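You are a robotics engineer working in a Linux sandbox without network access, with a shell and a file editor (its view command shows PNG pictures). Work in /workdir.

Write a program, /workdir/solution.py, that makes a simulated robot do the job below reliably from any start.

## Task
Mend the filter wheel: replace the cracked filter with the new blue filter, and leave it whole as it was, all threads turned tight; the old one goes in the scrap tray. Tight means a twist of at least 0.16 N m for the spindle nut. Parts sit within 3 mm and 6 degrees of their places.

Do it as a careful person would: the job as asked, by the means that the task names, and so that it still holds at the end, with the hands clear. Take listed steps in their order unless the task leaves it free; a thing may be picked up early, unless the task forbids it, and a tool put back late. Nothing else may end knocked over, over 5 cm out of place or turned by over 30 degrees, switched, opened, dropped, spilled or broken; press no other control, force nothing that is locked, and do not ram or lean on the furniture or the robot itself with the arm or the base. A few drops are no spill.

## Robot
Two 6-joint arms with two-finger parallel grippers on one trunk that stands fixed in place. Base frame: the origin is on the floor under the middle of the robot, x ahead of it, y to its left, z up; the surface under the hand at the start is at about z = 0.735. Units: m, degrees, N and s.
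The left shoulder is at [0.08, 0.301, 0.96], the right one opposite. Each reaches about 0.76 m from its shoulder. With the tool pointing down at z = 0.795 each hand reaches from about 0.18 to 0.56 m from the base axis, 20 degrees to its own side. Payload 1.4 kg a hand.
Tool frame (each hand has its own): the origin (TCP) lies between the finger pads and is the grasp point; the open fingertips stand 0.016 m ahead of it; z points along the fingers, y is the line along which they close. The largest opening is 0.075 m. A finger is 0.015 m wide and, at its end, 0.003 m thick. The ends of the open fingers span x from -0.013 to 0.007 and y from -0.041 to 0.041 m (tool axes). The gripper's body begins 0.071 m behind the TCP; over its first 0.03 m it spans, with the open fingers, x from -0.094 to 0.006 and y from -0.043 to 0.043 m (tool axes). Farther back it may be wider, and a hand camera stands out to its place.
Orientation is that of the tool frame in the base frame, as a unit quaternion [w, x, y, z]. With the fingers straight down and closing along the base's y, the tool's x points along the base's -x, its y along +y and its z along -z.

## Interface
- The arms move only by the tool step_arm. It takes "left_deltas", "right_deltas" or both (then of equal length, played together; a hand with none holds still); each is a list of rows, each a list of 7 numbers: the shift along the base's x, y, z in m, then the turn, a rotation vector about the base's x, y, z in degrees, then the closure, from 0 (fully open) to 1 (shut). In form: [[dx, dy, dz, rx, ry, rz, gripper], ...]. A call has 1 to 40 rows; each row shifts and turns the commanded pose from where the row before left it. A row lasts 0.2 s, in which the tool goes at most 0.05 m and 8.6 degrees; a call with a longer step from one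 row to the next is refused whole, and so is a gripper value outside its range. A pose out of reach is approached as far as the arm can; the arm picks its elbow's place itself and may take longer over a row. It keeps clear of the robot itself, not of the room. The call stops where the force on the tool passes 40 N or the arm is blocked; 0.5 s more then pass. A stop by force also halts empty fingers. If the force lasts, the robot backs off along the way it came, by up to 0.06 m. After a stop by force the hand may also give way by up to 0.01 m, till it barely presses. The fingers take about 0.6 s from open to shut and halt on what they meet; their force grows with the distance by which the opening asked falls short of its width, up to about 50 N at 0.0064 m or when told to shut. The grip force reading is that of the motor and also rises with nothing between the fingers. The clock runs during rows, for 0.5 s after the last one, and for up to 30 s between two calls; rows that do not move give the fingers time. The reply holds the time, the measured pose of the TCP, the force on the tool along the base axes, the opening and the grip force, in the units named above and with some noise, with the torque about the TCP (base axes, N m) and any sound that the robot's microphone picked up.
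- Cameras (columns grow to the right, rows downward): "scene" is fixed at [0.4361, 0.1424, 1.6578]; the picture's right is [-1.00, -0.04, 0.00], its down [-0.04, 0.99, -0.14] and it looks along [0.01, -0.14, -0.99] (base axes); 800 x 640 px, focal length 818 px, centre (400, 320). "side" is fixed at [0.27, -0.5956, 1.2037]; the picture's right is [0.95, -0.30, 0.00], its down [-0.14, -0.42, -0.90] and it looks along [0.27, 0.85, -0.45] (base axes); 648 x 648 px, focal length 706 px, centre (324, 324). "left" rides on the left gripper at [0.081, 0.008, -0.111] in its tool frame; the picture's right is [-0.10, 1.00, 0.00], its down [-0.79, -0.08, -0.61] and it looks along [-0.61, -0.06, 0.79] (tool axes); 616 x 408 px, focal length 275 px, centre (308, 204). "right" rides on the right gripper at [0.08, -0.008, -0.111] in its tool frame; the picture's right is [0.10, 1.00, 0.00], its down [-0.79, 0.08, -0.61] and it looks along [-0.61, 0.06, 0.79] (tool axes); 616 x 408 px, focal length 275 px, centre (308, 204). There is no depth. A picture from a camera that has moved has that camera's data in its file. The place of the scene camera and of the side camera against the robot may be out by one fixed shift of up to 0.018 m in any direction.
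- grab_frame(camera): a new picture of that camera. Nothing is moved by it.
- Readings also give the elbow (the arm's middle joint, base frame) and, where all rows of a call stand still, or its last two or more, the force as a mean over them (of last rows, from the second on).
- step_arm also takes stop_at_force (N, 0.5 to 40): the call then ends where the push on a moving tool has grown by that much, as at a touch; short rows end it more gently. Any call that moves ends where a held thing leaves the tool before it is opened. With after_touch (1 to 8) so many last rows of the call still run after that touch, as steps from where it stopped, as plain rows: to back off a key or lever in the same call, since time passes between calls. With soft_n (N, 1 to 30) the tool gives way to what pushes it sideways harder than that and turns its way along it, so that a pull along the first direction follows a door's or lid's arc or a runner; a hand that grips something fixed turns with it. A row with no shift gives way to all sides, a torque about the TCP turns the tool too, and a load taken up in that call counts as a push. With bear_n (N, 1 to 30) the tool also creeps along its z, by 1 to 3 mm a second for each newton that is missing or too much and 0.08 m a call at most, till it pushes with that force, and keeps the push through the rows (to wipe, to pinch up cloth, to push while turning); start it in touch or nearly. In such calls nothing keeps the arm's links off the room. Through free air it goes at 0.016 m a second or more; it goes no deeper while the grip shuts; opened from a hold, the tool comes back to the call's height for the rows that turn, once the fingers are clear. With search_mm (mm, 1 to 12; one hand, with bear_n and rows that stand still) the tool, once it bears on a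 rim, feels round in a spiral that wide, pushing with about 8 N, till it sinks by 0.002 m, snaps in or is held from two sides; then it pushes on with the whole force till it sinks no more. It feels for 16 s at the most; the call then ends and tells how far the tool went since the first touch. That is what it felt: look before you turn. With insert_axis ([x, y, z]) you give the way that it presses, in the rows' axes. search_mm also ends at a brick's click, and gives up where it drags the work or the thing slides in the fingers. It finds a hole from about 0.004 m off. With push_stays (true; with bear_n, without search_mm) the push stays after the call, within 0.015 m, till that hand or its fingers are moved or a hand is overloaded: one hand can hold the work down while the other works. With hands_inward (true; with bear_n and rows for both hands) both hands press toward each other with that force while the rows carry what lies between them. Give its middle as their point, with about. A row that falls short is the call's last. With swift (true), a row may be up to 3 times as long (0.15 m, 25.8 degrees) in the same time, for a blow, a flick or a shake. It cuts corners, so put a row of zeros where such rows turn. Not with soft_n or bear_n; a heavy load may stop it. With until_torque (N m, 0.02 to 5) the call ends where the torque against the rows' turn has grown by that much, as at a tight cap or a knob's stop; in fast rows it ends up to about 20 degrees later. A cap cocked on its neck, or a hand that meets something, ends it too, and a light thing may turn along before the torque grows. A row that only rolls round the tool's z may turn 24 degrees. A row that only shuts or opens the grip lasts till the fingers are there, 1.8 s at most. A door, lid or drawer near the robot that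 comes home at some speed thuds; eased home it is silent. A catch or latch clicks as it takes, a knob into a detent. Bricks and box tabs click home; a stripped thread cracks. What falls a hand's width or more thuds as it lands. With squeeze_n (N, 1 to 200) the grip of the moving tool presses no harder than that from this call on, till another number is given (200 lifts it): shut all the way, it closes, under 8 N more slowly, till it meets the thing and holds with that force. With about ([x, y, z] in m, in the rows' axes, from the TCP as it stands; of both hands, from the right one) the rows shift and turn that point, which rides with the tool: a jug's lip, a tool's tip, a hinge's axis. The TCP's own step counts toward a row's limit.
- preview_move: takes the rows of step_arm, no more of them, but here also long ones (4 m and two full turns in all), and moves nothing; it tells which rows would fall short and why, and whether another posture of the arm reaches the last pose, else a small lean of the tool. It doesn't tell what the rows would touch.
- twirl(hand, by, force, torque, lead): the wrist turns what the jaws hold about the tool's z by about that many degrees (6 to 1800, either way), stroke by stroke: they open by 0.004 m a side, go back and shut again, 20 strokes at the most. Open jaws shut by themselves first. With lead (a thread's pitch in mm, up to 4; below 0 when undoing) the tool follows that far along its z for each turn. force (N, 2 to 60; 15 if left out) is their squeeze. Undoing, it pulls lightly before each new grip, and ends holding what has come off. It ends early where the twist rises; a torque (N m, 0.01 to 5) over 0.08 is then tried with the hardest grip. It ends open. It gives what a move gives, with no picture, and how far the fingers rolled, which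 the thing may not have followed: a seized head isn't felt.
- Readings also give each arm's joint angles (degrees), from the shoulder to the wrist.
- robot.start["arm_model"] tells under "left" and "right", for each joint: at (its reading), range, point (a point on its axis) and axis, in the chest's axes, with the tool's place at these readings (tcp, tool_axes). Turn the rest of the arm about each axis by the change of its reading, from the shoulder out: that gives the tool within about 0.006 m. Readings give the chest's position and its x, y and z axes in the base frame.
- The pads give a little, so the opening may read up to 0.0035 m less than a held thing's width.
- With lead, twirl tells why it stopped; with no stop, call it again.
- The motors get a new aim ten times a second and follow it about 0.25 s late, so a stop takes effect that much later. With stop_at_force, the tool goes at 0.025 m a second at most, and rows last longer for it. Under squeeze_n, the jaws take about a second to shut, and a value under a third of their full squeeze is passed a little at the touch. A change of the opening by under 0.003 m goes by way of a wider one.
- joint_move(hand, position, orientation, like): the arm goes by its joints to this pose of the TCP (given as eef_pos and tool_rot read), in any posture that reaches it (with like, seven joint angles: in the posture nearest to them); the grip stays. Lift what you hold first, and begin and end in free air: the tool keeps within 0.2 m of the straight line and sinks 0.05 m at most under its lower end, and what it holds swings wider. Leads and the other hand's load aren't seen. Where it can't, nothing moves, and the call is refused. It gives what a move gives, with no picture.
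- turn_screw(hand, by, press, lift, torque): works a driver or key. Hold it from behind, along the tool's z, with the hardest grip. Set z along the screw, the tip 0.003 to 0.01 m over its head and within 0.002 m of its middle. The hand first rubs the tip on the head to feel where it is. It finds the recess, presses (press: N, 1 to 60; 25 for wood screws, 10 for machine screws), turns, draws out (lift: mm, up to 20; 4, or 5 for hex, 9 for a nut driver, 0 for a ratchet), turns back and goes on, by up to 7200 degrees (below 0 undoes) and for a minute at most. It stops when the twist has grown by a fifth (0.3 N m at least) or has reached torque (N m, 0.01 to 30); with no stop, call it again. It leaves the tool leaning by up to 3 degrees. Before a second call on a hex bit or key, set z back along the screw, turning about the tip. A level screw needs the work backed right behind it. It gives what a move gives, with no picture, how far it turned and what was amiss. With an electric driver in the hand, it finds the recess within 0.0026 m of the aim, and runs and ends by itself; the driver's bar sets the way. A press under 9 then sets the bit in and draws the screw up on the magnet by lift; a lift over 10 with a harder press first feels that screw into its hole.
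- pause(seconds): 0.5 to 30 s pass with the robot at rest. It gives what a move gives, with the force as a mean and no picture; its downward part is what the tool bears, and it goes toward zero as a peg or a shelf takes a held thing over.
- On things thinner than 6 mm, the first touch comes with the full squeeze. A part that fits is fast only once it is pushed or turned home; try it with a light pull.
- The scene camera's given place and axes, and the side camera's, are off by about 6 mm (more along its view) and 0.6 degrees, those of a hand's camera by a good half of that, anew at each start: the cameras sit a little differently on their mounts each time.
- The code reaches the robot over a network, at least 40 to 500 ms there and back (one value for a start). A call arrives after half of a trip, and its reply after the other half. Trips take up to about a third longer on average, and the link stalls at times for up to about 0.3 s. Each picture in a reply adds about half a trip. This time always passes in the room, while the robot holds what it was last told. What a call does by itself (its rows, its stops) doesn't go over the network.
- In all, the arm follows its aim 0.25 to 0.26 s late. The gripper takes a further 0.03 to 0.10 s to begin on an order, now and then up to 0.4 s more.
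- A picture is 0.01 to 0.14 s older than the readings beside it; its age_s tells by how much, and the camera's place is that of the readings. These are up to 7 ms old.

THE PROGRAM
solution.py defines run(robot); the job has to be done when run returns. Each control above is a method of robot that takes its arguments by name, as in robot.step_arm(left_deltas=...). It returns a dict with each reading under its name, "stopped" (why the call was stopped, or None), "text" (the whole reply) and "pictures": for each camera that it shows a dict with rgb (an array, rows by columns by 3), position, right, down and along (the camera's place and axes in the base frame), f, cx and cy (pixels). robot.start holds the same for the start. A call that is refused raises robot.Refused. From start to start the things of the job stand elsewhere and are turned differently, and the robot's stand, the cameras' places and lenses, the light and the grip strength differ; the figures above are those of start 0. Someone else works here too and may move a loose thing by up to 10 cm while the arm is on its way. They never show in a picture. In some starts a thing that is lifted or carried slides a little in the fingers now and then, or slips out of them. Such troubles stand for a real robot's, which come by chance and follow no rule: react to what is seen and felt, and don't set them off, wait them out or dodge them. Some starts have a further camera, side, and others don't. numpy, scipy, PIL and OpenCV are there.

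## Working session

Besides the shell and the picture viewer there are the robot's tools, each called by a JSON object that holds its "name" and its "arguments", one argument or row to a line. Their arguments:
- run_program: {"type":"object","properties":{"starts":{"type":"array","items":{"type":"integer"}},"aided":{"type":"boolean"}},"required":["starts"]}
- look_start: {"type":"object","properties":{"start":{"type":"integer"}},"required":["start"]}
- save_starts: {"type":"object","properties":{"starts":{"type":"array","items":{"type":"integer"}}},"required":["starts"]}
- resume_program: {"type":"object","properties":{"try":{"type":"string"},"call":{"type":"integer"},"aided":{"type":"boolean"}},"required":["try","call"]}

Start 0 reads:
clock: 0.0
left_eef_pos: [0.3311, 0.3178, 0.9932]
left_tool_rot: [-0.001, 0.002, 1.0, 0.002]
left_wrist_force: [0.3, -1.2, 1.3]
left_wrist_torque: [-0.02, 0.0, -0.02]
left_grip_width: 0.0748
left_grasp_force: 0.0
left_joint angles: [-3.1, 9.5, 0.0, 91.3, 79.3, 90.2, -3.4]
left_elbow: [0.1209, 0.304, 1.2175]
right_eef_pos: [0.2736, -0.0078, 0.9932]
right_tool_rot: [-0.001, 0.0, 1.0, 0.003]
right_wrist_force: [0.1, -0.2, -0.4]
right_wrist_torque: [0.02, -0.01, 0.01]
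right_grip_width: 0.075
right_grasp_force: 0.1
right_joint angles: [48.5, 26.8, 0.0, 68.3, 84.6, 89.7, 48.4]
right_elbow: [0.1526, -0.1963, 1.1951]
chest position: [-0.0002, -0.0001, 0.9601]
chest axes: [[1.0, -0.0004, 0.0], [0.0004, 1.0, 0.0], [0.0, 0.0, 1.0]]
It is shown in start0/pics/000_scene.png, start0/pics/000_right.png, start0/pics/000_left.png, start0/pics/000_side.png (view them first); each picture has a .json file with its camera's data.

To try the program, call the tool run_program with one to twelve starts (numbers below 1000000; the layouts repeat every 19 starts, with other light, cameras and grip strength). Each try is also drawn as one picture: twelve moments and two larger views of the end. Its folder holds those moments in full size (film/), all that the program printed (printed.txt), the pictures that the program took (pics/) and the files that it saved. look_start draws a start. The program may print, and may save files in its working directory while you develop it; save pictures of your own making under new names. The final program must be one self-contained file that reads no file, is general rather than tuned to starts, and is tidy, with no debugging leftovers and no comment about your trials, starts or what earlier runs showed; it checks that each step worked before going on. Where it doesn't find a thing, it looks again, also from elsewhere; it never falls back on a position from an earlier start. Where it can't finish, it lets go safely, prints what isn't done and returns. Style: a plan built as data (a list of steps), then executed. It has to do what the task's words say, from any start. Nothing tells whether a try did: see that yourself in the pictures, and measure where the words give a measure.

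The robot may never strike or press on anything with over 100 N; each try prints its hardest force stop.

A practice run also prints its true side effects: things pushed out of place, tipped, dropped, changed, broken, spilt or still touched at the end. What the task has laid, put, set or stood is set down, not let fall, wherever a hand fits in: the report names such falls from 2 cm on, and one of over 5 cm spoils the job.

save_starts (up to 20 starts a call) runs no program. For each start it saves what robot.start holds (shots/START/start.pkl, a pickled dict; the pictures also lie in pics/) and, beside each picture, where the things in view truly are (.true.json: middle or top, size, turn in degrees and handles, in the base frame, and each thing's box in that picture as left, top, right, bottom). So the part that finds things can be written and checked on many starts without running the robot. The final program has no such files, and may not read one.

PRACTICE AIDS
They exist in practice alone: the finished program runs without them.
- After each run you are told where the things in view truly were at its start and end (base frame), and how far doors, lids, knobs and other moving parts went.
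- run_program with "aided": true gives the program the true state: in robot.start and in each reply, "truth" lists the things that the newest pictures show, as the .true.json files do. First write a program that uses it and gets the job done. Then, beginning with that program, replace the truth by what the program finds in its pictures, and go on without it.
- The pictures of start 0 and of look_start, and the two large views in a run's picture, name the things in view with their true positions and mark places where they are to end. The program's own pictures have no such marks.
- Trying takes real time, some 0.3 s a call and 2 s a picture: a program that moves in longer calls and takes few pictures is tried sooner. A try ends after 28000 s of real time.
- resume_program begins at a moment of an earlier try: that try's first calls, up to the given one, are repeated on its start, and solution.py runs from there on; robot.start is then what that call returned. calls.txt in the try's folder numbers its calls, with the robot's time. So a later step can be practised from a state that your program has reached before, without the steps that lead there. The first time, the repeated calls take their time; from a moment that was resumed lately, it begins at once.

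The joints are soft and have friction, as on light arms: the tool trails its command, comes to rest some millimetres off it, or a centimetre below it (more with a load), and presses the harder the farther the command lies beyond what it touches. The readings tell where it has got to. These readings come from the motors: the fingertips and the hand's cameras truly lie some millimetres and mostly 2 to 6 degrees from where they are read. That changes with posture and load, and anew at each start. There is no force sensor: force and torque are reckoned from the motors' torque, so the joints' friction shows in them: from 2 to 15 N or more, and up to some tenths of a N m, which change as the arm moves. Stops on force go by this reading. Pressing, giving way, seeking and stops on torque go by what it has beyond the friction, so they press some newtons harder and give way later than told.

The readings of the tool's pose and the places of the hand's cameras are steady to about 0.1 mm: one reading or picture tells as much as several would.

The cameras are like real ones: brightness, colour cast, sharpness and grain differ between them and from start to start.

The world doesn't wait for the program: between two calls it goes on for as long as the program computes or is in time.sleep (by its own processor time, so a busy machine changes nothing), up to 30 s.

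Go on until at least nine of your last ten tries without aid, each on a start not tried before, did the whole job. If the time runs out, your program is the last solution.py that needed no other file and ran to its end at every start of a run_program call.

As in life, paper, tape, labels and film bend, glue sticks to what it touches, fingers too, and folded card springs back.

```bash
cd /workdir; ls -laR . | head -50; cat start0/pics/*.json
```

```text
.:
total 16
drwxr-xr-x  4 agent agent 4096 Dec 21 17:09 .
drwxr-xr-x 22 root  root  4096 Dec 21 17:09 ..
drwxr-xr-x  2 agent agent 4096 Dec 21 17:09 pics
drwxr-xr-x  3 agent agent 4096 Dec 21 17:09 start0

./pics:
total 8
drwxr-xr-x 2 agent agent 4096 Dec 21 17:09 .
drwxr-xr-x 4 agent agent 4096 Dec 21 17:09 ..

./start0:
total 12
drwxr-xr-x 3 agent agent 4096 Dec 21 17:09 .
drwxr-xr-x 4 agent agent 4096 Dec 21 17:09 ..
drwxr-xr-x 2 agent agent 4096 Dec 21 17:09 pics

./start0/pics:
total 1760
drwxr-xr-x 2 agent agent   4096 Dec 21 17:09 .
drwxr-xr-x 3 agent agent   4096 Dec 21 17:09 ..
-rw-r--r-- 1 agent agent    197 Jan  1  1970 000_left.json
-rw-r--r-- 1 agent agent 306839 Jan  1  1970 000_left.png
-rw-r--r-- 1 agent agent    197 Jan  1  1970 000_right.json
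-rw-r--r-- 1 agent agent 290844 Jan  1  1970 000_right.png
-rw-r--r-- 1 agent agent    198 Jan  1  1970 000_scene.json
-rw-r--r-- 1 agent agent 622445 Jan  1  1970 000_scene.png
-rw-r--r-- 1 agent agent    193 Jan  1  1970 000_side.json
-rw-r--r-- 1 agent agent 551144 Jan  1  1970 000_side.png
{"position": [0.2505, 0.3265, 1.1042], "right": [0.0998, 0.995, 0.0045], "down": [0.787, -0.0817, 0.6115], "along": [0.6088, -0.0576, -0.7913], "f": 275.1, "cx": 308.0, "cy": 204.0, "age_s": 0.098}{"position": [0.1932, -0.0164, 1.1037], "right": [-0.0993, 0.995, 0.0078], "down": [0.7876, 0.0738, 0.6118], "along": [0.6081, 0.0669, -0.791], "f": 275.1, "cx": 308.0, "cy": 204.0, "age_s": 0.081}{"position": [0.4361, 0.1424, 1.6578], "right": [-0.999, -0.0442, 0.0], "down": [-0.0437, 0.9886, -0.1442], "along": [0.0064, -0.1441, -0.9895], "f": 818.3, "cx": 400.0, "cy": 320.0, "age_s": 0.088}{"position": [0.27, -0.5956, 1.2037], "right": [0.953, -0.3031, 0.0], "down": [-0.1352, -0.425, -0.895], "along": [0.2713, 0.8529, -0.446], "f": 705.7, "cx": 324.0, "cy": 324.0, "age_s": 0.092}
```

View /workdir/start0/pics/000_scene.png

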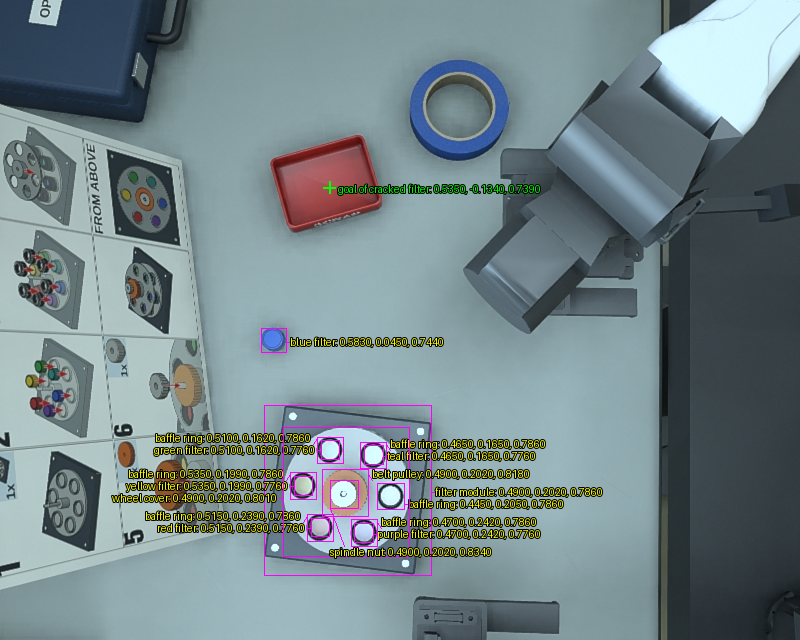

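View /workdir/start0/pics/000_right.png

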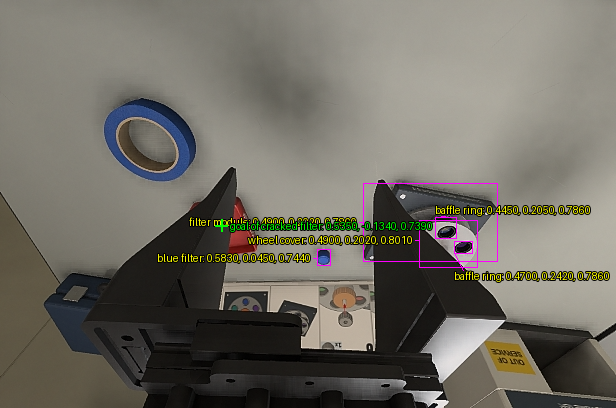

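View /workdir/start0/pics/000_left.png

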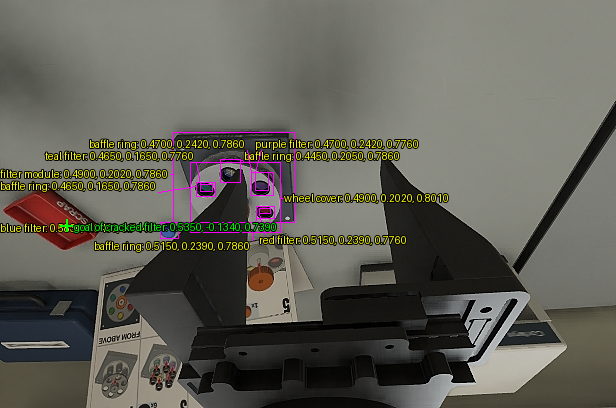

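View /workdir/start0/pics/000_side.png

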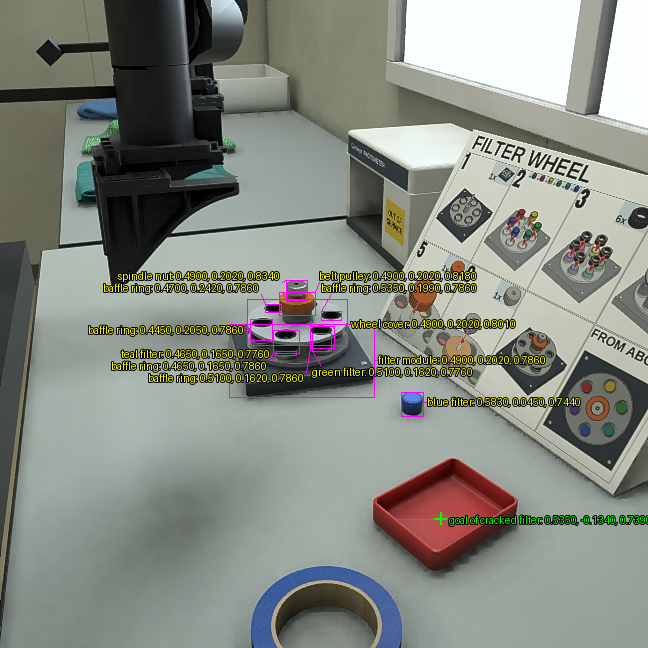

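{"name": "save_starts", "arguments": {
  "starts": [0,1,2,3,4,5,6,7,8,9,10,11,12,13,14,15,16,17,18]
}}

```text
shots/0: start.pkl, pics/000_scene.true.json, pics/000_right.true.json, pics/000_left.true.json, pics/000_side.true.json
shots/1: start.pkl, pics/000_scene.true.json, pics/000_right.true.json, pics/000_left.true.json, pics/000_side.true.json
shots/2: start.pkl, pics/000_scene.true.json, pics/000_right.true.json, pics/000_left.true.json, pics/000_side.true.json
shots/3: start.pkl, pics/000_scene.true.json, pics/000_right.true.json, pics/000_left.true.json, pics/000_side.true.json
shots/4: start.pkl, pics/000_scene.true.json, pics/000_right.true.json, pics/000_left.true.json, pics/000_side.true.json
shots/5: start.pkl, pics/000_scene.true.json, pics/000_right.true.json, pics/000_left.true.json, pics/000_side.true.json
shots/6: start.pkl, pics/000_scene.true.json, pics/000_right.true.json, pics/000_left.true.json, pics/000_side.true.json
shots/7: start.pkl, pics/000_scene.true.json, pics/000_right.true.json, pics/000_left.true.json, pics/000_side.true.json
shots/8: start.pkl, pics/000_scene.true.json, pics/000_right.true.json, pics/000_left.true.json, pics/000_side.true.json
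shots/9: start.pkl, pics/000_scene.true.json, pics/000_right.true.json, pics/000_left.true.json, pics/000_side.true.json
shots/10: start.pkl, pics/000_scene.true.json, pics/000_right.true.json, pics/000_left.true.json, pics/000_side.true.json
shots/11: start.pkl, pics/000_scene.true.json, pics/000_right.true.json, pics/000_left.true.json, pics/000_side.true.json
shots/12: start.pkl, pics/000_scene.true.json, pics/000_right.true.json, pics/000_left.true.json, pics/000_side.true.json
shots/13: start.pkl, pics/000_scene.true.json, pics/000_right.true.json, pics/000_left.true.json, pics/000_side.true.json
shots/14: start.pkl, pics/000_scene.true.json, pics/000_right.true.json, pics/000_left.true.json, pics/000_side.true.json
shots/15: start.pkl, pics/000_scene.true.json, pics/000_right.true.json, pics/000_left.true.json, pics/000_side.true.json
shots/16: start.pkl, pics/000_scene.true.json, pics/000_right.true.json, pics/000_left.true.json, pics/000_side.true.json
shots/17: start.pkl, pics/000_scene.true.json, pics/000_right.true.json, pics/000_left.true.json, pics/000_side.true.json
shots/18: start.pkl, pics/000_scene.true.json, pics/000_right.true.json, pics/000_left.true.json, pics/000_side.true.json
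```

```bash
cd /workdir; ls -R shots | head -40; python3 -c "import sys; print(sys.version)"; python3 -c "import cv2, scipy, numpy; print(cv2.__version__, scipy.__version__, numpy.__version__)"; nproc; free -g; pip list 2>/dev/null
```

```text
shots:
0
1
10
11
12
13
14
15
16
17
18
2
3
4
5
6
7
8
9

shots/0:
pics
start.pkl

shots/0/pics:
000_left.json
000_left.png
000_left.true.json
000_right.json
000_right.png
000_right.true.json
000_scene.json
000_scene.png
000_scene.true.json
000_side.json
000_side.png
000_side.true.json

shots/1:
3.13.15 (main, Aug  5 2026, 12:25:43) [GCC 15.3.0]
4.12.0 1.16.1 2.3.5
2
               total        used        free      shared  buff/cache   available
Mem:               3           0           3           0           0           3
Swap:              0           0           0
```

```bash
cd /workdir; cat shots/0/pics/000_scene.true.json | python3 -m json.tool --compact; echo; python3 -c "
import pickle
s=pickle.load(open('shots/0/start.pkl','rb'))
for k,v in s.items():
    if k=='pictures':
        for c,p in v.items(): print(c,{kk:(vv if kk!='rgb' else vv.shape) for kk,vv in p.items()})
    else: print(k,':',v)
"
```

```text
{"time_s":0.0,"things":[{"name":"filter module","centre":[0.49,0.202,0.786],"size":[0.16,0.16,0.103],"yaw":-94.0,"tilt":0,"foot_top_z":[0.735,0.838],"box":[264,405,431,575]},{"name":"blue filter","centre":[0.583,0.045,0.744],"size":[0.025,0.025,0.018],"yaw":-150.0,"tilt":0,"foot_top_z":[0.735,0.753],"box":[261,328,286,352]},{"name":"baffle ring","centre":[0.445,0.205,0.786],"size":[0.032,0.032,0.017],"yaw":-94.0,"tilt":0,"foot_top_z":[0.778,0.795],"box":[377,483,404,509]},{"name":"teal filter","centre":[0.465,0.165,0.776],"size":[0.025,0.025,0.018],"yaw":-94.0,"tilt":0,"foot_top_z":[0.767,0.785],"box":[364,445,383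,464]},{"name":"baffle ring","centre":[0.465,0.165,0.786],"size":[0.032,0.032,0.017],"yaw":-94.0,"tilt":0,"foot_top_z":[0.778,0.795],"box":[360,442,386,468]},{"name":"green filter","centre":[0.51,0.162,0.776],"size":[0.025,0.025,0.018],"yaw":-94.0,"tilt":0,"foot_top_z":[0.767,0.785],"box":[321,440,339,459]},{"name":"baffle ring","centre":[0.51,0.162,0.786],"size":[0.032,0.032,0.017],"yaw":-94.0,"tilt":0,"foot_top_z":[0.778,0.795],"box":[317,437,343,463]},{"name":"yellow filter","centre":[0.535,0.199,0.776],"size":[0.025,0.025,0.018],"yaw":-94.0,"tilt":0,"foot_top_z":[0.767,0.785],"box":[294,476,312,495]},{"name":"baffle ring","centre":[0.535,0.199,0.786],"size":[0.032,0.032,0.017],"yaw":-94.0,"tilt":0,"foot_top_z":[0.778,0.795],"box":[290,472,316,499]},{"name":"red filter","centre":[0.515,0.239,0.776],"size":[0.025,0.025,0.018],"yaw":-94.0,"tilt":0,"foot_top_z":[0.767,0.785],"box":[311,518,329,536]},{"name":"baffle ring","centre":[0.515,0.239,0.786],"size":[0.032,0.032,0.017],"yaw":-94.0,"tilt":0,"foot_top_z":[0.778,0.795],"box":[307,514,333,541]},{"name":"purple filter","centre":[0.47,0.242,0.776],"size":[0.025,0.025,0.018],"yaw":-94.0,"tilt":0,"foot_top_z":[0.767,0.785],"box":[354,523,373,542]},{"name":"baffle ring","centre":[0.47,0.242,0.786],"size":[0.032,0.032,0.017],"yaw":-94.0,"tilt":0,"foot_top_z":[0.778,0.795],"box":[351,519,377,546]},{"name":"wheel cover","centre":[0.49,0.202,0.801],"size":[0.128,0.126,0.02],"yaw":-94.0,"tilt":0,"foot_top_z":[0.791,0.811],"box":[283,427,409,556]},{"name":"belt pulley","centre":[0.49,0.202,0.818],"size":[0.044,0.044,0.014],"yaw":-94.0,"tilt":0,"foot_top_z":[0.811,0.825],"box":[322,469,368,516]},{"name":"spindle nut","centre":[0.49,0.202,0.834],"size":[0.026,0.026,0.018],"yaw":-94.0,"tilt":0,"foot_top_z":[0.825,0.843],"box":[330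,480,358,508]}]}

stopped : None
text : clock: 0.0
left_eef_pos: [0.3311, 0.3178, 0.9932]
left_tool_rot: [-0.001, 0.002, 1.0, 0.002]
left_wrist_force: [0.3, -1.2, 1.3]
left_wrist_torque: [-0.02, 0.0, -0.02]
left_grip_width: 0.0748
left_grasp_force: 0.0
left_joint angles: [-3.1, 9.5, 0.0, 91.3, 79.3, 90.2, -3.4]
left_elbow: [0.1209, 0.304, 1.2175]
right_eef_pos: [0.2736, -0.0078, 0.9932]
right_tool_rot: [-0.001, 0.0, 1.0, 0.003]
right_wrist_force: [0.1, -0.2, -0.4]
right_wrist_torque: [0.02, -0.01, 0.01]
right_grip_width: 0.075
right_grasp_force: 0.1
right_joint angles: [48.5, 26.8, 0.0, 68.3, 84.6, 89.7, 48.4]
right_elbow: [0.1526, -0.1963, 1.1951]
chest position: [-0.0002, -0.0001, 0.9601]
chest axes: [[1.0, -0.0004, 0.0], [0.0004, 1.0, 0.0], [0.0, 0.0, 1.0]]
clock : 0.0
left_eef_pos : [0.3311, 0.3178, 0.9932]
left_tool_rot : [-0.001, 0.002, 1.0, 0.002]
left_wrist_force : [0.3, -1.2, 1.3]
left_wrist_torque : [-0.02, 0.0, -0.02]
left_grip_width : 0.0748
left_grasp_force : 0.0
left_joint angles : [-3.1, 9.5, 0.0, 91.3, 79.3, 90.2, -3.4]
left_elbow : [0.1209, 0.304, 1.2175]
right_eef_pos : [0.2736, -0.0078, 0.9932]
right_tool_rot : [-0.001, 0.0, 1.0, 0.003]
right_wrist_force : [0.1, -0.2, -0.4]
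right_wrist_torque : [0.02, -0.01, 0.01]
right_grip_width : 0.075
right_grasp_force : 0.1
right_joint angles : [48.5, 26.8, 0.0, 68.3, 84.6, 89.7, 48.4]
right_elbow : [0.1526, -0.1963, 1.1951]
chest position : [-0.0002, -0.0001, 0.9601]
chest axes : [[1.0, -0.0004, 0.0], [0.0004, 1.0, 0.0], [0.0, 0.0, 1.0]]
scene {'position': array([0.4361, 0.1424, 1.6578]), 'right': array([-0.999 , -0.0442,  0.    ]), 'down': array([-0.0437,  0.9886, -0.1442]), 'along': array([ 0.0064, -0.1441, -0.9895]), 'f': 818.3, 'cx': 400.0, 'cy': 320.0, 'age_s': 0.088, 'rgb': (640, 800, 3)}
right {'position': array([ 0.1932, -0.0164,  1.1037]), 'right': array([-0.0993,  0.995 ,  0.0078]), 'down': array([0.7876, 0.0738, 0.6118]), 'along': array([ 0.6081,  0.0669, -0.791 ]), 'f': 275.1, 'cx': 308.0, 'cy': 204.0, 'age_s': 0.081, 'rgb': (408, 616, 3)}
left {'position': array([0.2505, 0.3265, 1.1042]), 'right': array([0.0998, 0.995 , 0.0045]), 'down': array([ 0.787 , -0.0817,  0.6115]), 'along': array([ 0.6088, -0.0576, -0.7913]), 'f': 275.1, 'cx': 308.0, 'cy': 204.0, 'age_s': 0.098, 'rgb': (408, 616, 3)}
side {'position': array([ 0.27  , -0.5956,  1.2037]), 'right': array([ 0.953 , -0.3031,  0.    ]), 'down': array([-0.1352, -0.425 , -0.895 ]), 'along': array([ 0.2713,  0.8529, -0.446 ]), 'f': 705.7, 'cx': 324.0, 'cy': 324.0, 'age_s': 0.092, 'rgb': (648, 648, 3)}
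arm_model : {'left': {'at': [-3.14, 9.51, 0.0, 91.27, 79.25, 90.22, -3.36], 'range': [[-148.0, 173.0], [-88.0, 118.0], [0.0, 0.0], [2.0, 175.0], [-88.0, 88.0], [2.0, 178.0], [-118.0, 118.0]], 'point': [[0.06, 0.3, -0.0409], [0.08, 0.3011, 0.0], [0.08, 0.3011, 0.0], [0.1235, 0.3035, 0.2604], [0.3751, 0.3173, 0.2735], [0.4145, 0.3194, 0.1994], [0.375, 0.3174, 0.1642]], 'axis': [[0.0, 0.0, -1.0], [-0.0548, 0.9985, 0.0], [0.0, 0.0, 0.0], [-0.0548, 0.9985, 0.0], [-0.0548, 0.9985, 0.0], [0.9985, 0.0548, -0.0007], [0.0009, -0.0038, 1.0]], 'slides': [False, False, False, False, False, False, False], 'tcp': [0.3309, 0.3181, 0.0332], 'tool_axes': [[-1.0, 0.0039, 0.0009], [0.0039, 1.0, 0.0038], [-0.0009, 0.0038, -1.0]]}, 'right': {'at': [48.47, 26.83, 0.0, 68.32, 84.59, 89.67, 48.44], 'range': [[-148.0, 173.0], [-88.0, 118.0], [0.0, 0.0], [2.0, 175.0], [-88.0, 88.0], [2.0, 178.0], [-118.0, 118.0]], 'point': [[0.06, -0.3, -0.0409], [0.0732, -0.285, 0.0], [0.0732, -0.285, 0.0], [0.1523, -0.1958, 0.2356], [0.3176, -0.0091, 0.2733], [0.344, 0.0207, 0.1995], [0.3178, -0.0086, 0.164]], 'axis': [[0.0, 0.0, 1.0], [-0.7486, 0.663, 0.0], [0.0, 0.0, 0.0], [-0.7486, 0.663, 0.0], [-0.7486, 0.663, 0.0], [-0.663, -0.7486, -0.0045], [-0.0013, 0.0072, -1.0]], 'slides': [False, False, False, False, False, False, False], 'tcp': [0.2736, -0.0077, 0.0331], 'tool_axes': [[-1.0, -0.0005, 0.0013], [-0.0005, 1.0, 0.0072], [-0.0013, 0.0072, -1.0]]}}
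```

View /workdir/shots/0/pics/000_side.png

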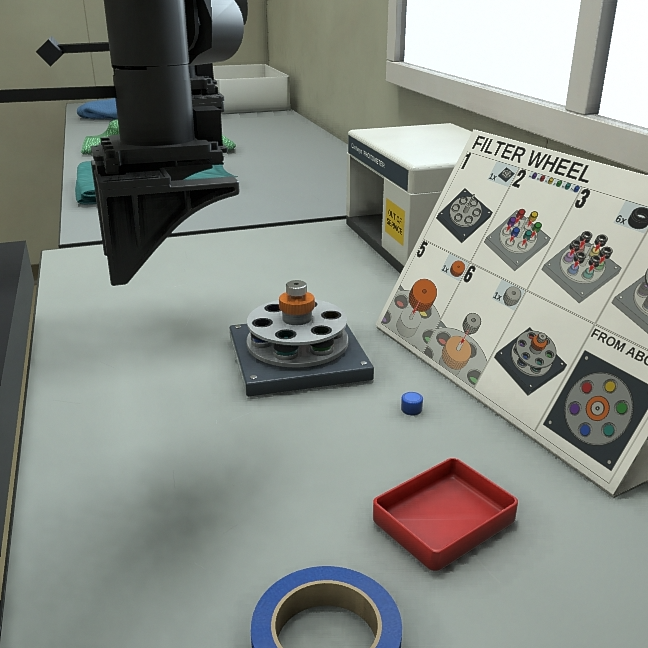

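View /workdir/shots/0/pics/000_scene.png

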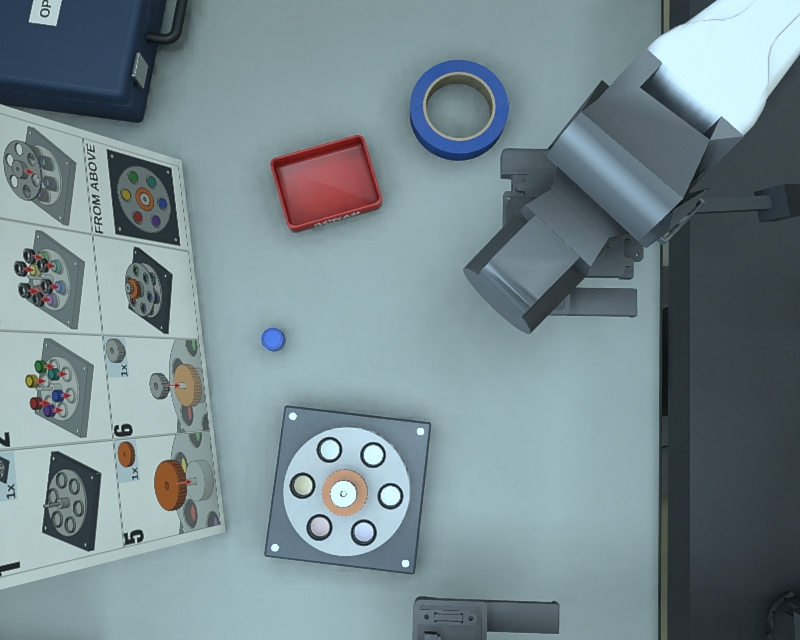

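```bash
cd /workdir; mkdir -p v; cat > mont.py <<'E'
import cv2, numpy as np
def montage(ims, cols):
    h=max(i.shape[0] for i in ims); w=max(i.shape[1] for i in ims)
    rows=(len(ims)+cols-1)//cols
    M=np.zeros((rows*h,cols*w,3),np.uint8)
    for k,i in enumerate(ims):
        M[(k//cols)*h:(k//cols)*h+i.shape[0],(k%cols)*w:(k%cols)*w+i.shape[1]]=i
    return M
E
python3 -c "
import cv2
from mont import *
a=cv2.imread('shots/0/pics/000_side.png')[260:420,210:390]
b=cv2.imread('shots/0/pics/000_scene.png')[400:580,255:440]
cv2.imwrite('v/a.png',montage([cv2.resize(a,None,fx=4,fy=4,interpolation=cv2.INTER_CUBIC),cv2.resize(b,None,fx=4,fy=4,interpolation=cv2.INTER_CUBIC)],2))
ims=[]
for s in range(19):
    i=cv2.imread(f'shots/{s}/pics/000_scene.png'); i=cv2.resize(i,(400,320),interpolation=cv2.INTER_AREA); cv2.putText(i,str(s),(5,25),0,1,(0,255,255),2); ims.append(i)
cv2.imwrite('v/b.png',montage(ims,5))
"; ls shots/*/pics/*side.png | wc -l
```

```text
19
```

View /workdir/v/a.png

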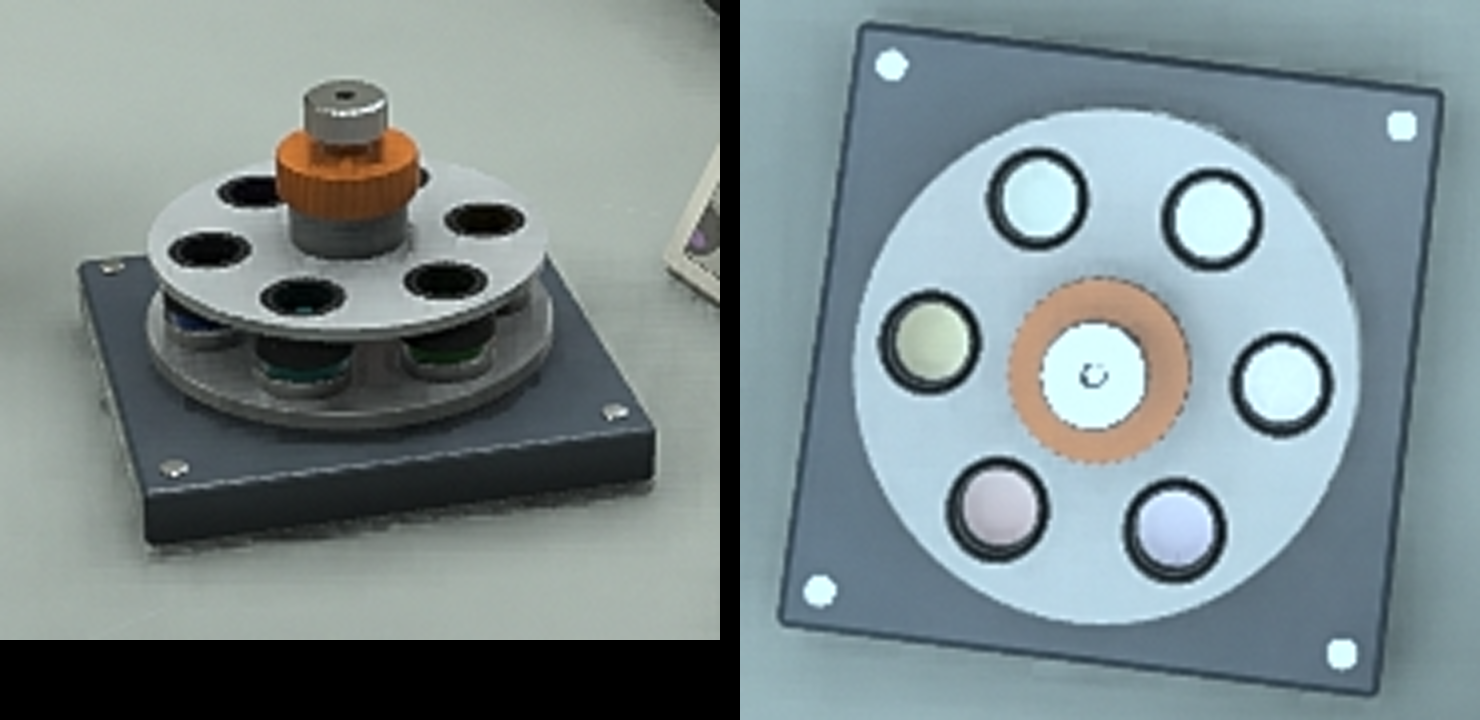

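View /workdir/v/b.png

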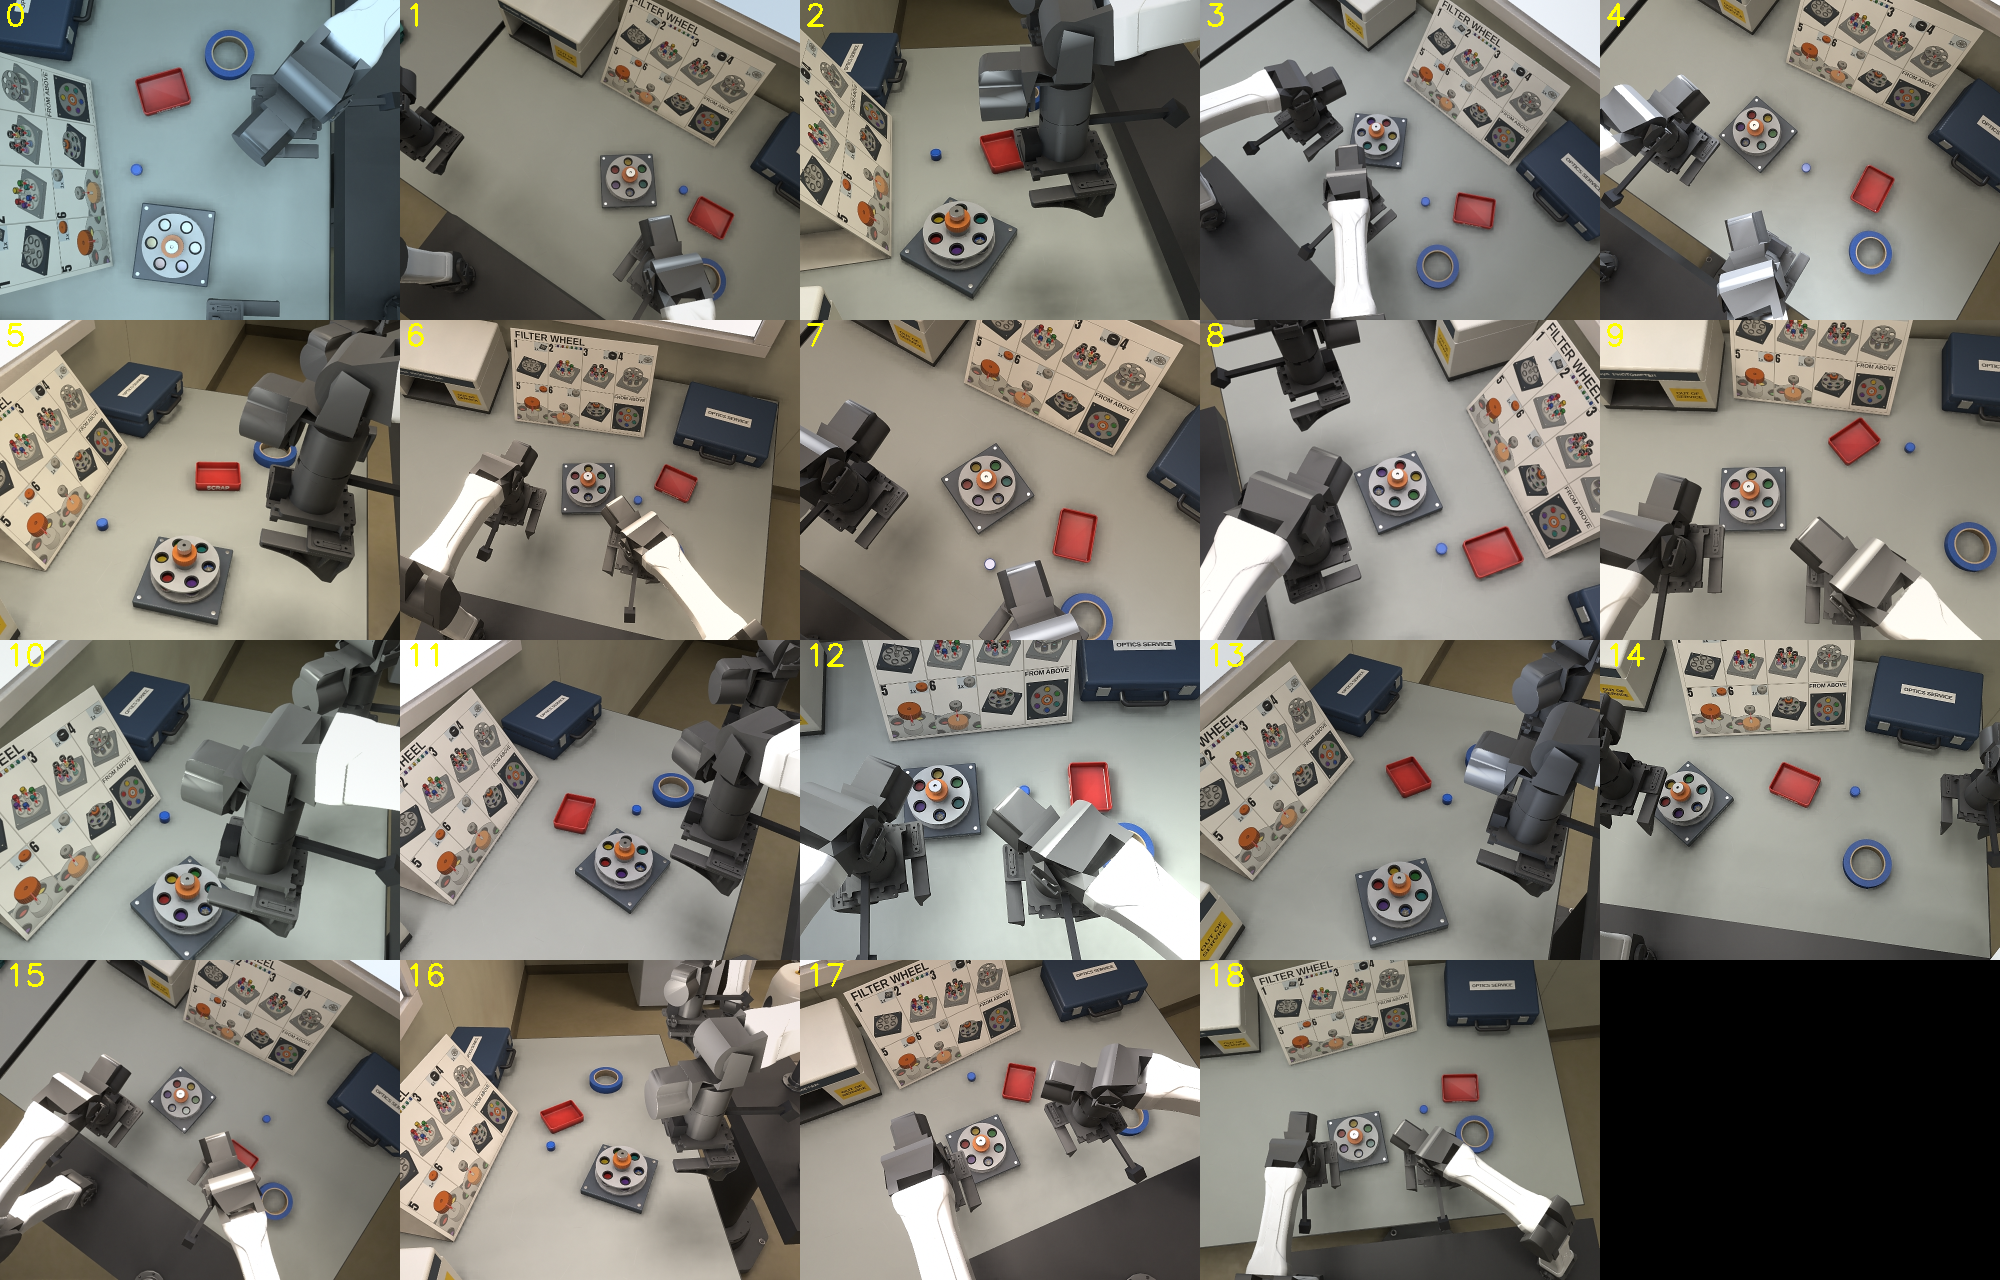

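```bash
cd /workdir; python3 -c "
import json,pickle,numpy as np,cv2
from mont import *
np.set_printoptions(precision=3,suppress=True,linewidth=200)
for s in range(19):
    T={}
    rings=[]
    for c in ['scene','side','left','right']:
        for t in json.load(open(f'shots/{s}/pics/000_{c}.true.json'))['things']:
            if t['name']=='baffle ring':
                if t['centre'] not in rings: rings.append(t['centre'])
            else: T[t['name']]=t
    st=pickle.load(open(f'shots/{s}/start.pkl','rb'))
    m=T['filter module']
    cr=T.get('cracked filter')
    print(s,'mod',m['centre'],m['yaw'],'blue',T['blue filter']['centre'],'cr',cr and (cr['centre'],round(np.degrees(np.arctan2(cr['centre'][1]-m['centre'][1],cr['centre'][0]-m['centre'][0]))-m['yaw'])%360), 'yaws',[T[k]['yaw'] for k in ['wheel cover','belt pulley','spindle nut'] if k in T],'L',st['left_eef_pos'],'R',st['right_eef_pos'], [k for k in T if k not in ('filter module','blue filter','wheel cover','belt pulley','spindle nut') and 'filter' not in k])
    print('     cams', [(c,p['position'],p['f'],p['rgb'].shape[:2]) for c,p in st['pictures'].items() if c in('scene','side')], [(p['f'],p['rgb'].shape[:2]) for c,p in st['pictures'].items() if c in('left','right')], st['chest position'])
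ims=[]
for s in range(19):
    i=cv2.imread(f'shots/{s}/pics/000_side.png'); i=cv2.resize(i,(400,400),interpolation=cv2.INTER_AREA); cv2.putText(i,str(s),(5,25),0,1,(0,255,255),2); ims.append(i)
cv2.imwrite('v/b.png',montage(ims,5))
"
```

```text
0 mod [0.49, 0.202, 0.786] -94.0 blue [0.583, 0.045, 0.744] cr None yaws [-94.0, -94.0, -94.0] L [0.3311, 0.3178, 0.9932] R [0.2736, -0.0078, 0.9932] []
     cams [('scene', array([0.436, 0.142, 1.658]), 818.3, (640, 800)), ('side', array([ 0.27 , -0.596,  1.204]), 705.7, (648, 648))] [(275.1, (408, 616)), (275.1, (408, 616))] [-0.0002, -0.0001, 0.9601]
1 mod [0.514, 0.092, 0.786] -55.0 blue [0.579, -0.062, 0.744] cr None yaws [-55.0, -55.0, -55.0] L [0.2403, 0.4836, 0.9927] R [0.2668, -0.0604, 0.9934] []
     cams [('scene', array([0.26 , 0.049, 1.748]), 685.7, (640, 800)), ('side', array([-0.031, -0.883,  1.333]), 890.2, (648, 648))] [(275.1, (408, 616)), (275.1, (408, 616))] [-0.0001, 0.0001, 0.9599]
2 mod [0.512, 0.176, 0.786] -125.0 blue [0.564, -0.073, 0.744] cr None yaws [-125.0, -125.0, -125.0] L [0.3216, 0.27, 0.9929] R [0.2684, -0.049, 0.9936] []
     cams [('scene', array([0.485, 0.655, 1.445]), 879.2, (640, 800)), ('side', array([0.211, 0.064, 1.688]), 803.7, (648, 648))] [(275.1, (408, 616)), (275.1, (408, 616))] [0.0001, -0.0, 0.9599]
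3 mod [0.531, 0.198, 0.786] -142.0 blue [0.496, -0.033, 0.744] cr None yaws [-142.0, -142.0, -142.0] L [0.3226, 0.2292, 0.993] R [0.2732, -0.0035, 0.9934] []
     cams [('scene', array([ 0.203, -0.223,  1.942]), 879.2, (640, 800)), ('side', array([0.624, 0.298, 1.617]), 709.4, (648, 648))] [(275.1, (408, 616)), (275.1, (408, 616))] [0.0, 0.0001, 0.96]
4 mod [0.539, 0.208, 0.786] -97.0 blue [0.534, 0.041, 0.744] cr None yaws [-97.0, -97.0, -97.0] L [0.3489, 0.2485, 0.9931] R [0.2732, -0.0184, 0.9933] []
     cams [('scene', array([ 0.403, -0.004,  1.668]), 660.3, (640, 800)), ('side', array([0.812, 0.335, 1.962]), 890.2, (648, 648))] [(275.1, (408, 616)), (275.1, (408, 616))] [-0.0, 0.0, 0.9599]
5 mod [0.541, 0.162, 0.786] -86.0 blue [0.76, 0.084, 0.744] cr None yaws [-86.0, -86.0, -86.0] L [0.3172, 0.2337, 0.9932] R [0.2714, -0.0303, 0.9935] []
     cams [('scene', array([0.374, 0.592, 1.424]), 808.1, (640, 800)), ('side', array([ 0.429, -0.117,  1.675]), 590.2, (648, 648))] [(275.1, (408, 616)), (275.1, (408, 616))] [-0.0002, -0.0001, 0.9601]
6 mod [0.545, 0.126, 0.786] -77.0 blue [0.541, -0.026, 0.744] cr None yaws [-77.0, -77.0, -77.0] L [0.3094, 0.2455, 0.9932] R [0.2694, -0.0476, 0.9933] []
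     cams [('scene', array([ 0.087, -0.021,  1.988]), 879.2, (640, 800)), ('side', array([ 0.578, -0.212,  1.663]), 821.8, (648, 648))] [(275.1, (408, 616)), (275.1, (408, 616))] [0.0002, 0.0001, 0.9602]
7 mod [0.528, 0.209, 0.786] -24.0 blue [0.381, 0.11, 0.744] cr None yaws [-24.0, -24.0, -24.0] L [0.2998, 0.317, 1.0255] R [0.2728, -0.0076, 0.9934] []
     cams [('scene', array([0.35 , 0.058, 1.68 ]), 803.1, (640, 800)), ('side', array([0.306, 0.87 , 1.09 ]), 652.2, (648, 648))] [(275.1, (408, 616)), (275.1, (408, 616))] [-0.0, 0.0001, 0.96]
8 mod [0.495, 0.144, 0.786] -87.0 blue [0.54, -0.018, 0.744] cr None yaws [-87.0, -87.0, -87.0] L [0.3424, 0.2655, 0.9933] R [0.2722, -0.0232, 0.9931] []
     cams [('scene', array([ 0.385, -0.198,  1.622]), 806.1, (640, 800)), ('side', array([0.075, 0.224, 1.945]), 890.2, (648, 648))] [(275.1, (408, 616)), (275.1, (408, 616))] [0.0001, 0.0, 0.9599]
9 mod [0.539, 0.185, 0.786] -87.0 blue [0.689, -0.205, 0.744] cr None yaws [-87.0, -87.0, -87.0] L [0.3097, 0.2455, 0.9932] R [0.2722, -0.0084, 0.9938] []
     cams [('scene', array([0.266, 0.059, 1.661]), 773.2, (640, 800)), ('side', array([ 0.786, -0.287,  1.99 ]), 890.2, (648, 648))] [(275.1, (408, 616)), (275.1, (408, 616))] [-0.0001, 0.0, 0.9599]
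10 mod [0.517, 0.167, 0.786] -118.0 blue [0.643, -0.03, 0.744] cr None yaws [-118.0, -118.0, -118.0] L [0.3488, 0.2491, 0.9932] R [0.272, -0.031, 0.9931] []
     cams [('scene', array([0.382, 0.559, 1.49 ]), 836.2, (640, 800)), ('side', array([0.007, 1.445, 1.242]), 890.2, (648, 648))] [(275.1, (408, 616)), (275.1, (408, 616))] [-0.0002, -0.0001, 0.9599]
11 mod [0.511, 0.062, 0.786] -103.0 blue [0.552, -0.119, 0.744] cr None yaws [-103.0, -103.0, -103.0] L [0.3034, 0.1411, 0.9931] R [0.3091, -0.1254, 0.9933] []
     cams [('scene', array([0.33 , 0.515, 1.513]), 761.3, (640, 800)), ('side', array([ 0.461, -0.061,  1.687]), 694.0, (648, 648))] [(275.1, (408, 616)), (275.1, (408, 616))] [-0.0001, 0.0, 0.9599]
12 mod [0.537, 0.092, 0.786] -91.0 blue [0.541, -0.088, 0.744] cr None yaws [-91.0, -91.0, -91.0] L [0.3034, 0.1389, 0.9932] R [0.2636, -0.0753, 0.9931] []
     cams [('scene', array([ 0.239, -0.01 ,  1.624]), 851.7, (640, 800)), ('side', array([0.035, 0.931, 1.12 ]), 890.2, (648, 648))] [(275.1, (408, 616)), (275.1, (408, 616))] [0.0001, -0.0001, 0.96]
13 mod [0.51, 0.287, 0.786] -144.0 blue [0.499, -0.011, 0.744] cr None yaws [-144.0, -144.0, -144.0] L [0.2866, 0.272, 0.9931] R [0.2762, 0.0219, 0.9928] []
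     cams [('scene', array([0.366, 0.608, 1.527]), 791.3, (640, 800)), ('side', array([-0.429,  1.309,  1.181]), 890.2, (648, 648))] [(275.1, (408, 616)), (275.1, (408, 616))] [-0.0002, 0.0, 0.9599]
14 mod [0.434, 0.322, 0.786] -32.0 blue [0.52, -0.087, 0.744] cr None yaws [-32.0, -32.0, -32.0] L [0.2918, 0.3369, 0.9932] R [0.3998, -0.3008, 0.8844] []
     cams [('scene', array([0.119, 0.009, 1.687]), 796.4, (640, 800)), ('side', array([0.587, 0.032, 2.08 ]), 890.2, (648, 648))] [(275.1, (408, 616)), (275.1, (408, 616))] [-0.0001, 0.0, 0.9601]
15 mod [0.435, 0.244, 0.786] -96.0 blue [0.543, -0.017, 0.744] cr None yaws [-96.0, -96.0, -96.0] L [0.2379, 0.3155, 0.9932] R [0.2727, 0.0196, 0.9928] []
     cams [('scene', array([0.311, 0.092, 1.69 ]), 578.3, (640, 800)), ('side', array([ 0.102, -0.869,  1.319]), 890.2, (648, 648))] [(275.1, (408, 616)), (275.1, (408, 616))] [-0.0001, -0.0, 0.96]
16 mod [0.481, 0.211, 0.786] -115.0 blue [0.666, 0.096, 0.744] cr None yaws [-115.0, -115.0, -115.0] L [0.3374, 0.3487, 0.9933] R [0.2731, -0.0202, 0.9933] []
     cams [('scene', array([0.565, 0.703, 1.49 ]), 681.5, (640, 800)), ('side', array([-0.174,  1.469,  1.272]), 890.2, (648, 648))] [(275.1, (408, 616)), (275.1, (408, 616))] [0.0002, -0.0001, 0.9599]
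17 mod [0.407, 0.19, 0.786] -89.0 blue [0.631, 0.137, 0.744] cr None yaws [-89.0, -89.0, -89.0] L [0.2504, 0.3055, 0.9929] R [0.2733, -0.0007, 0.9936] []
     cams [('scene', array([0.186, 0.247, 1.65 ]), 672.8, (640, 800)), ('side', array([0.815, 0.263, 1.97 ]), 890.2, (648, 648))] [(275.1, (408, 616)), (275.1, (408, 616))] [0.0001, 0.0, 0.96]
18 mod [0.457, 0.169, 0.786] -85.0 blue [0.535, -0.04, 0.744] cr None yaws [-85.0, -85.0, -85.0] L [0.3026, 0.2525, 0.9933] R [0.2729, -0.016, 0.9935] []
     cams [('scene', array([0.181, 0.075, 2.041]), 879.2, (640, 800)), ('side', array([ 0.034, -0.607,  1.104]), 890.2, (648, 648))] [(275.1, (408, 616)), (275.1, (408, 616))] [-0.0001, -0.0001, 0.96]
```

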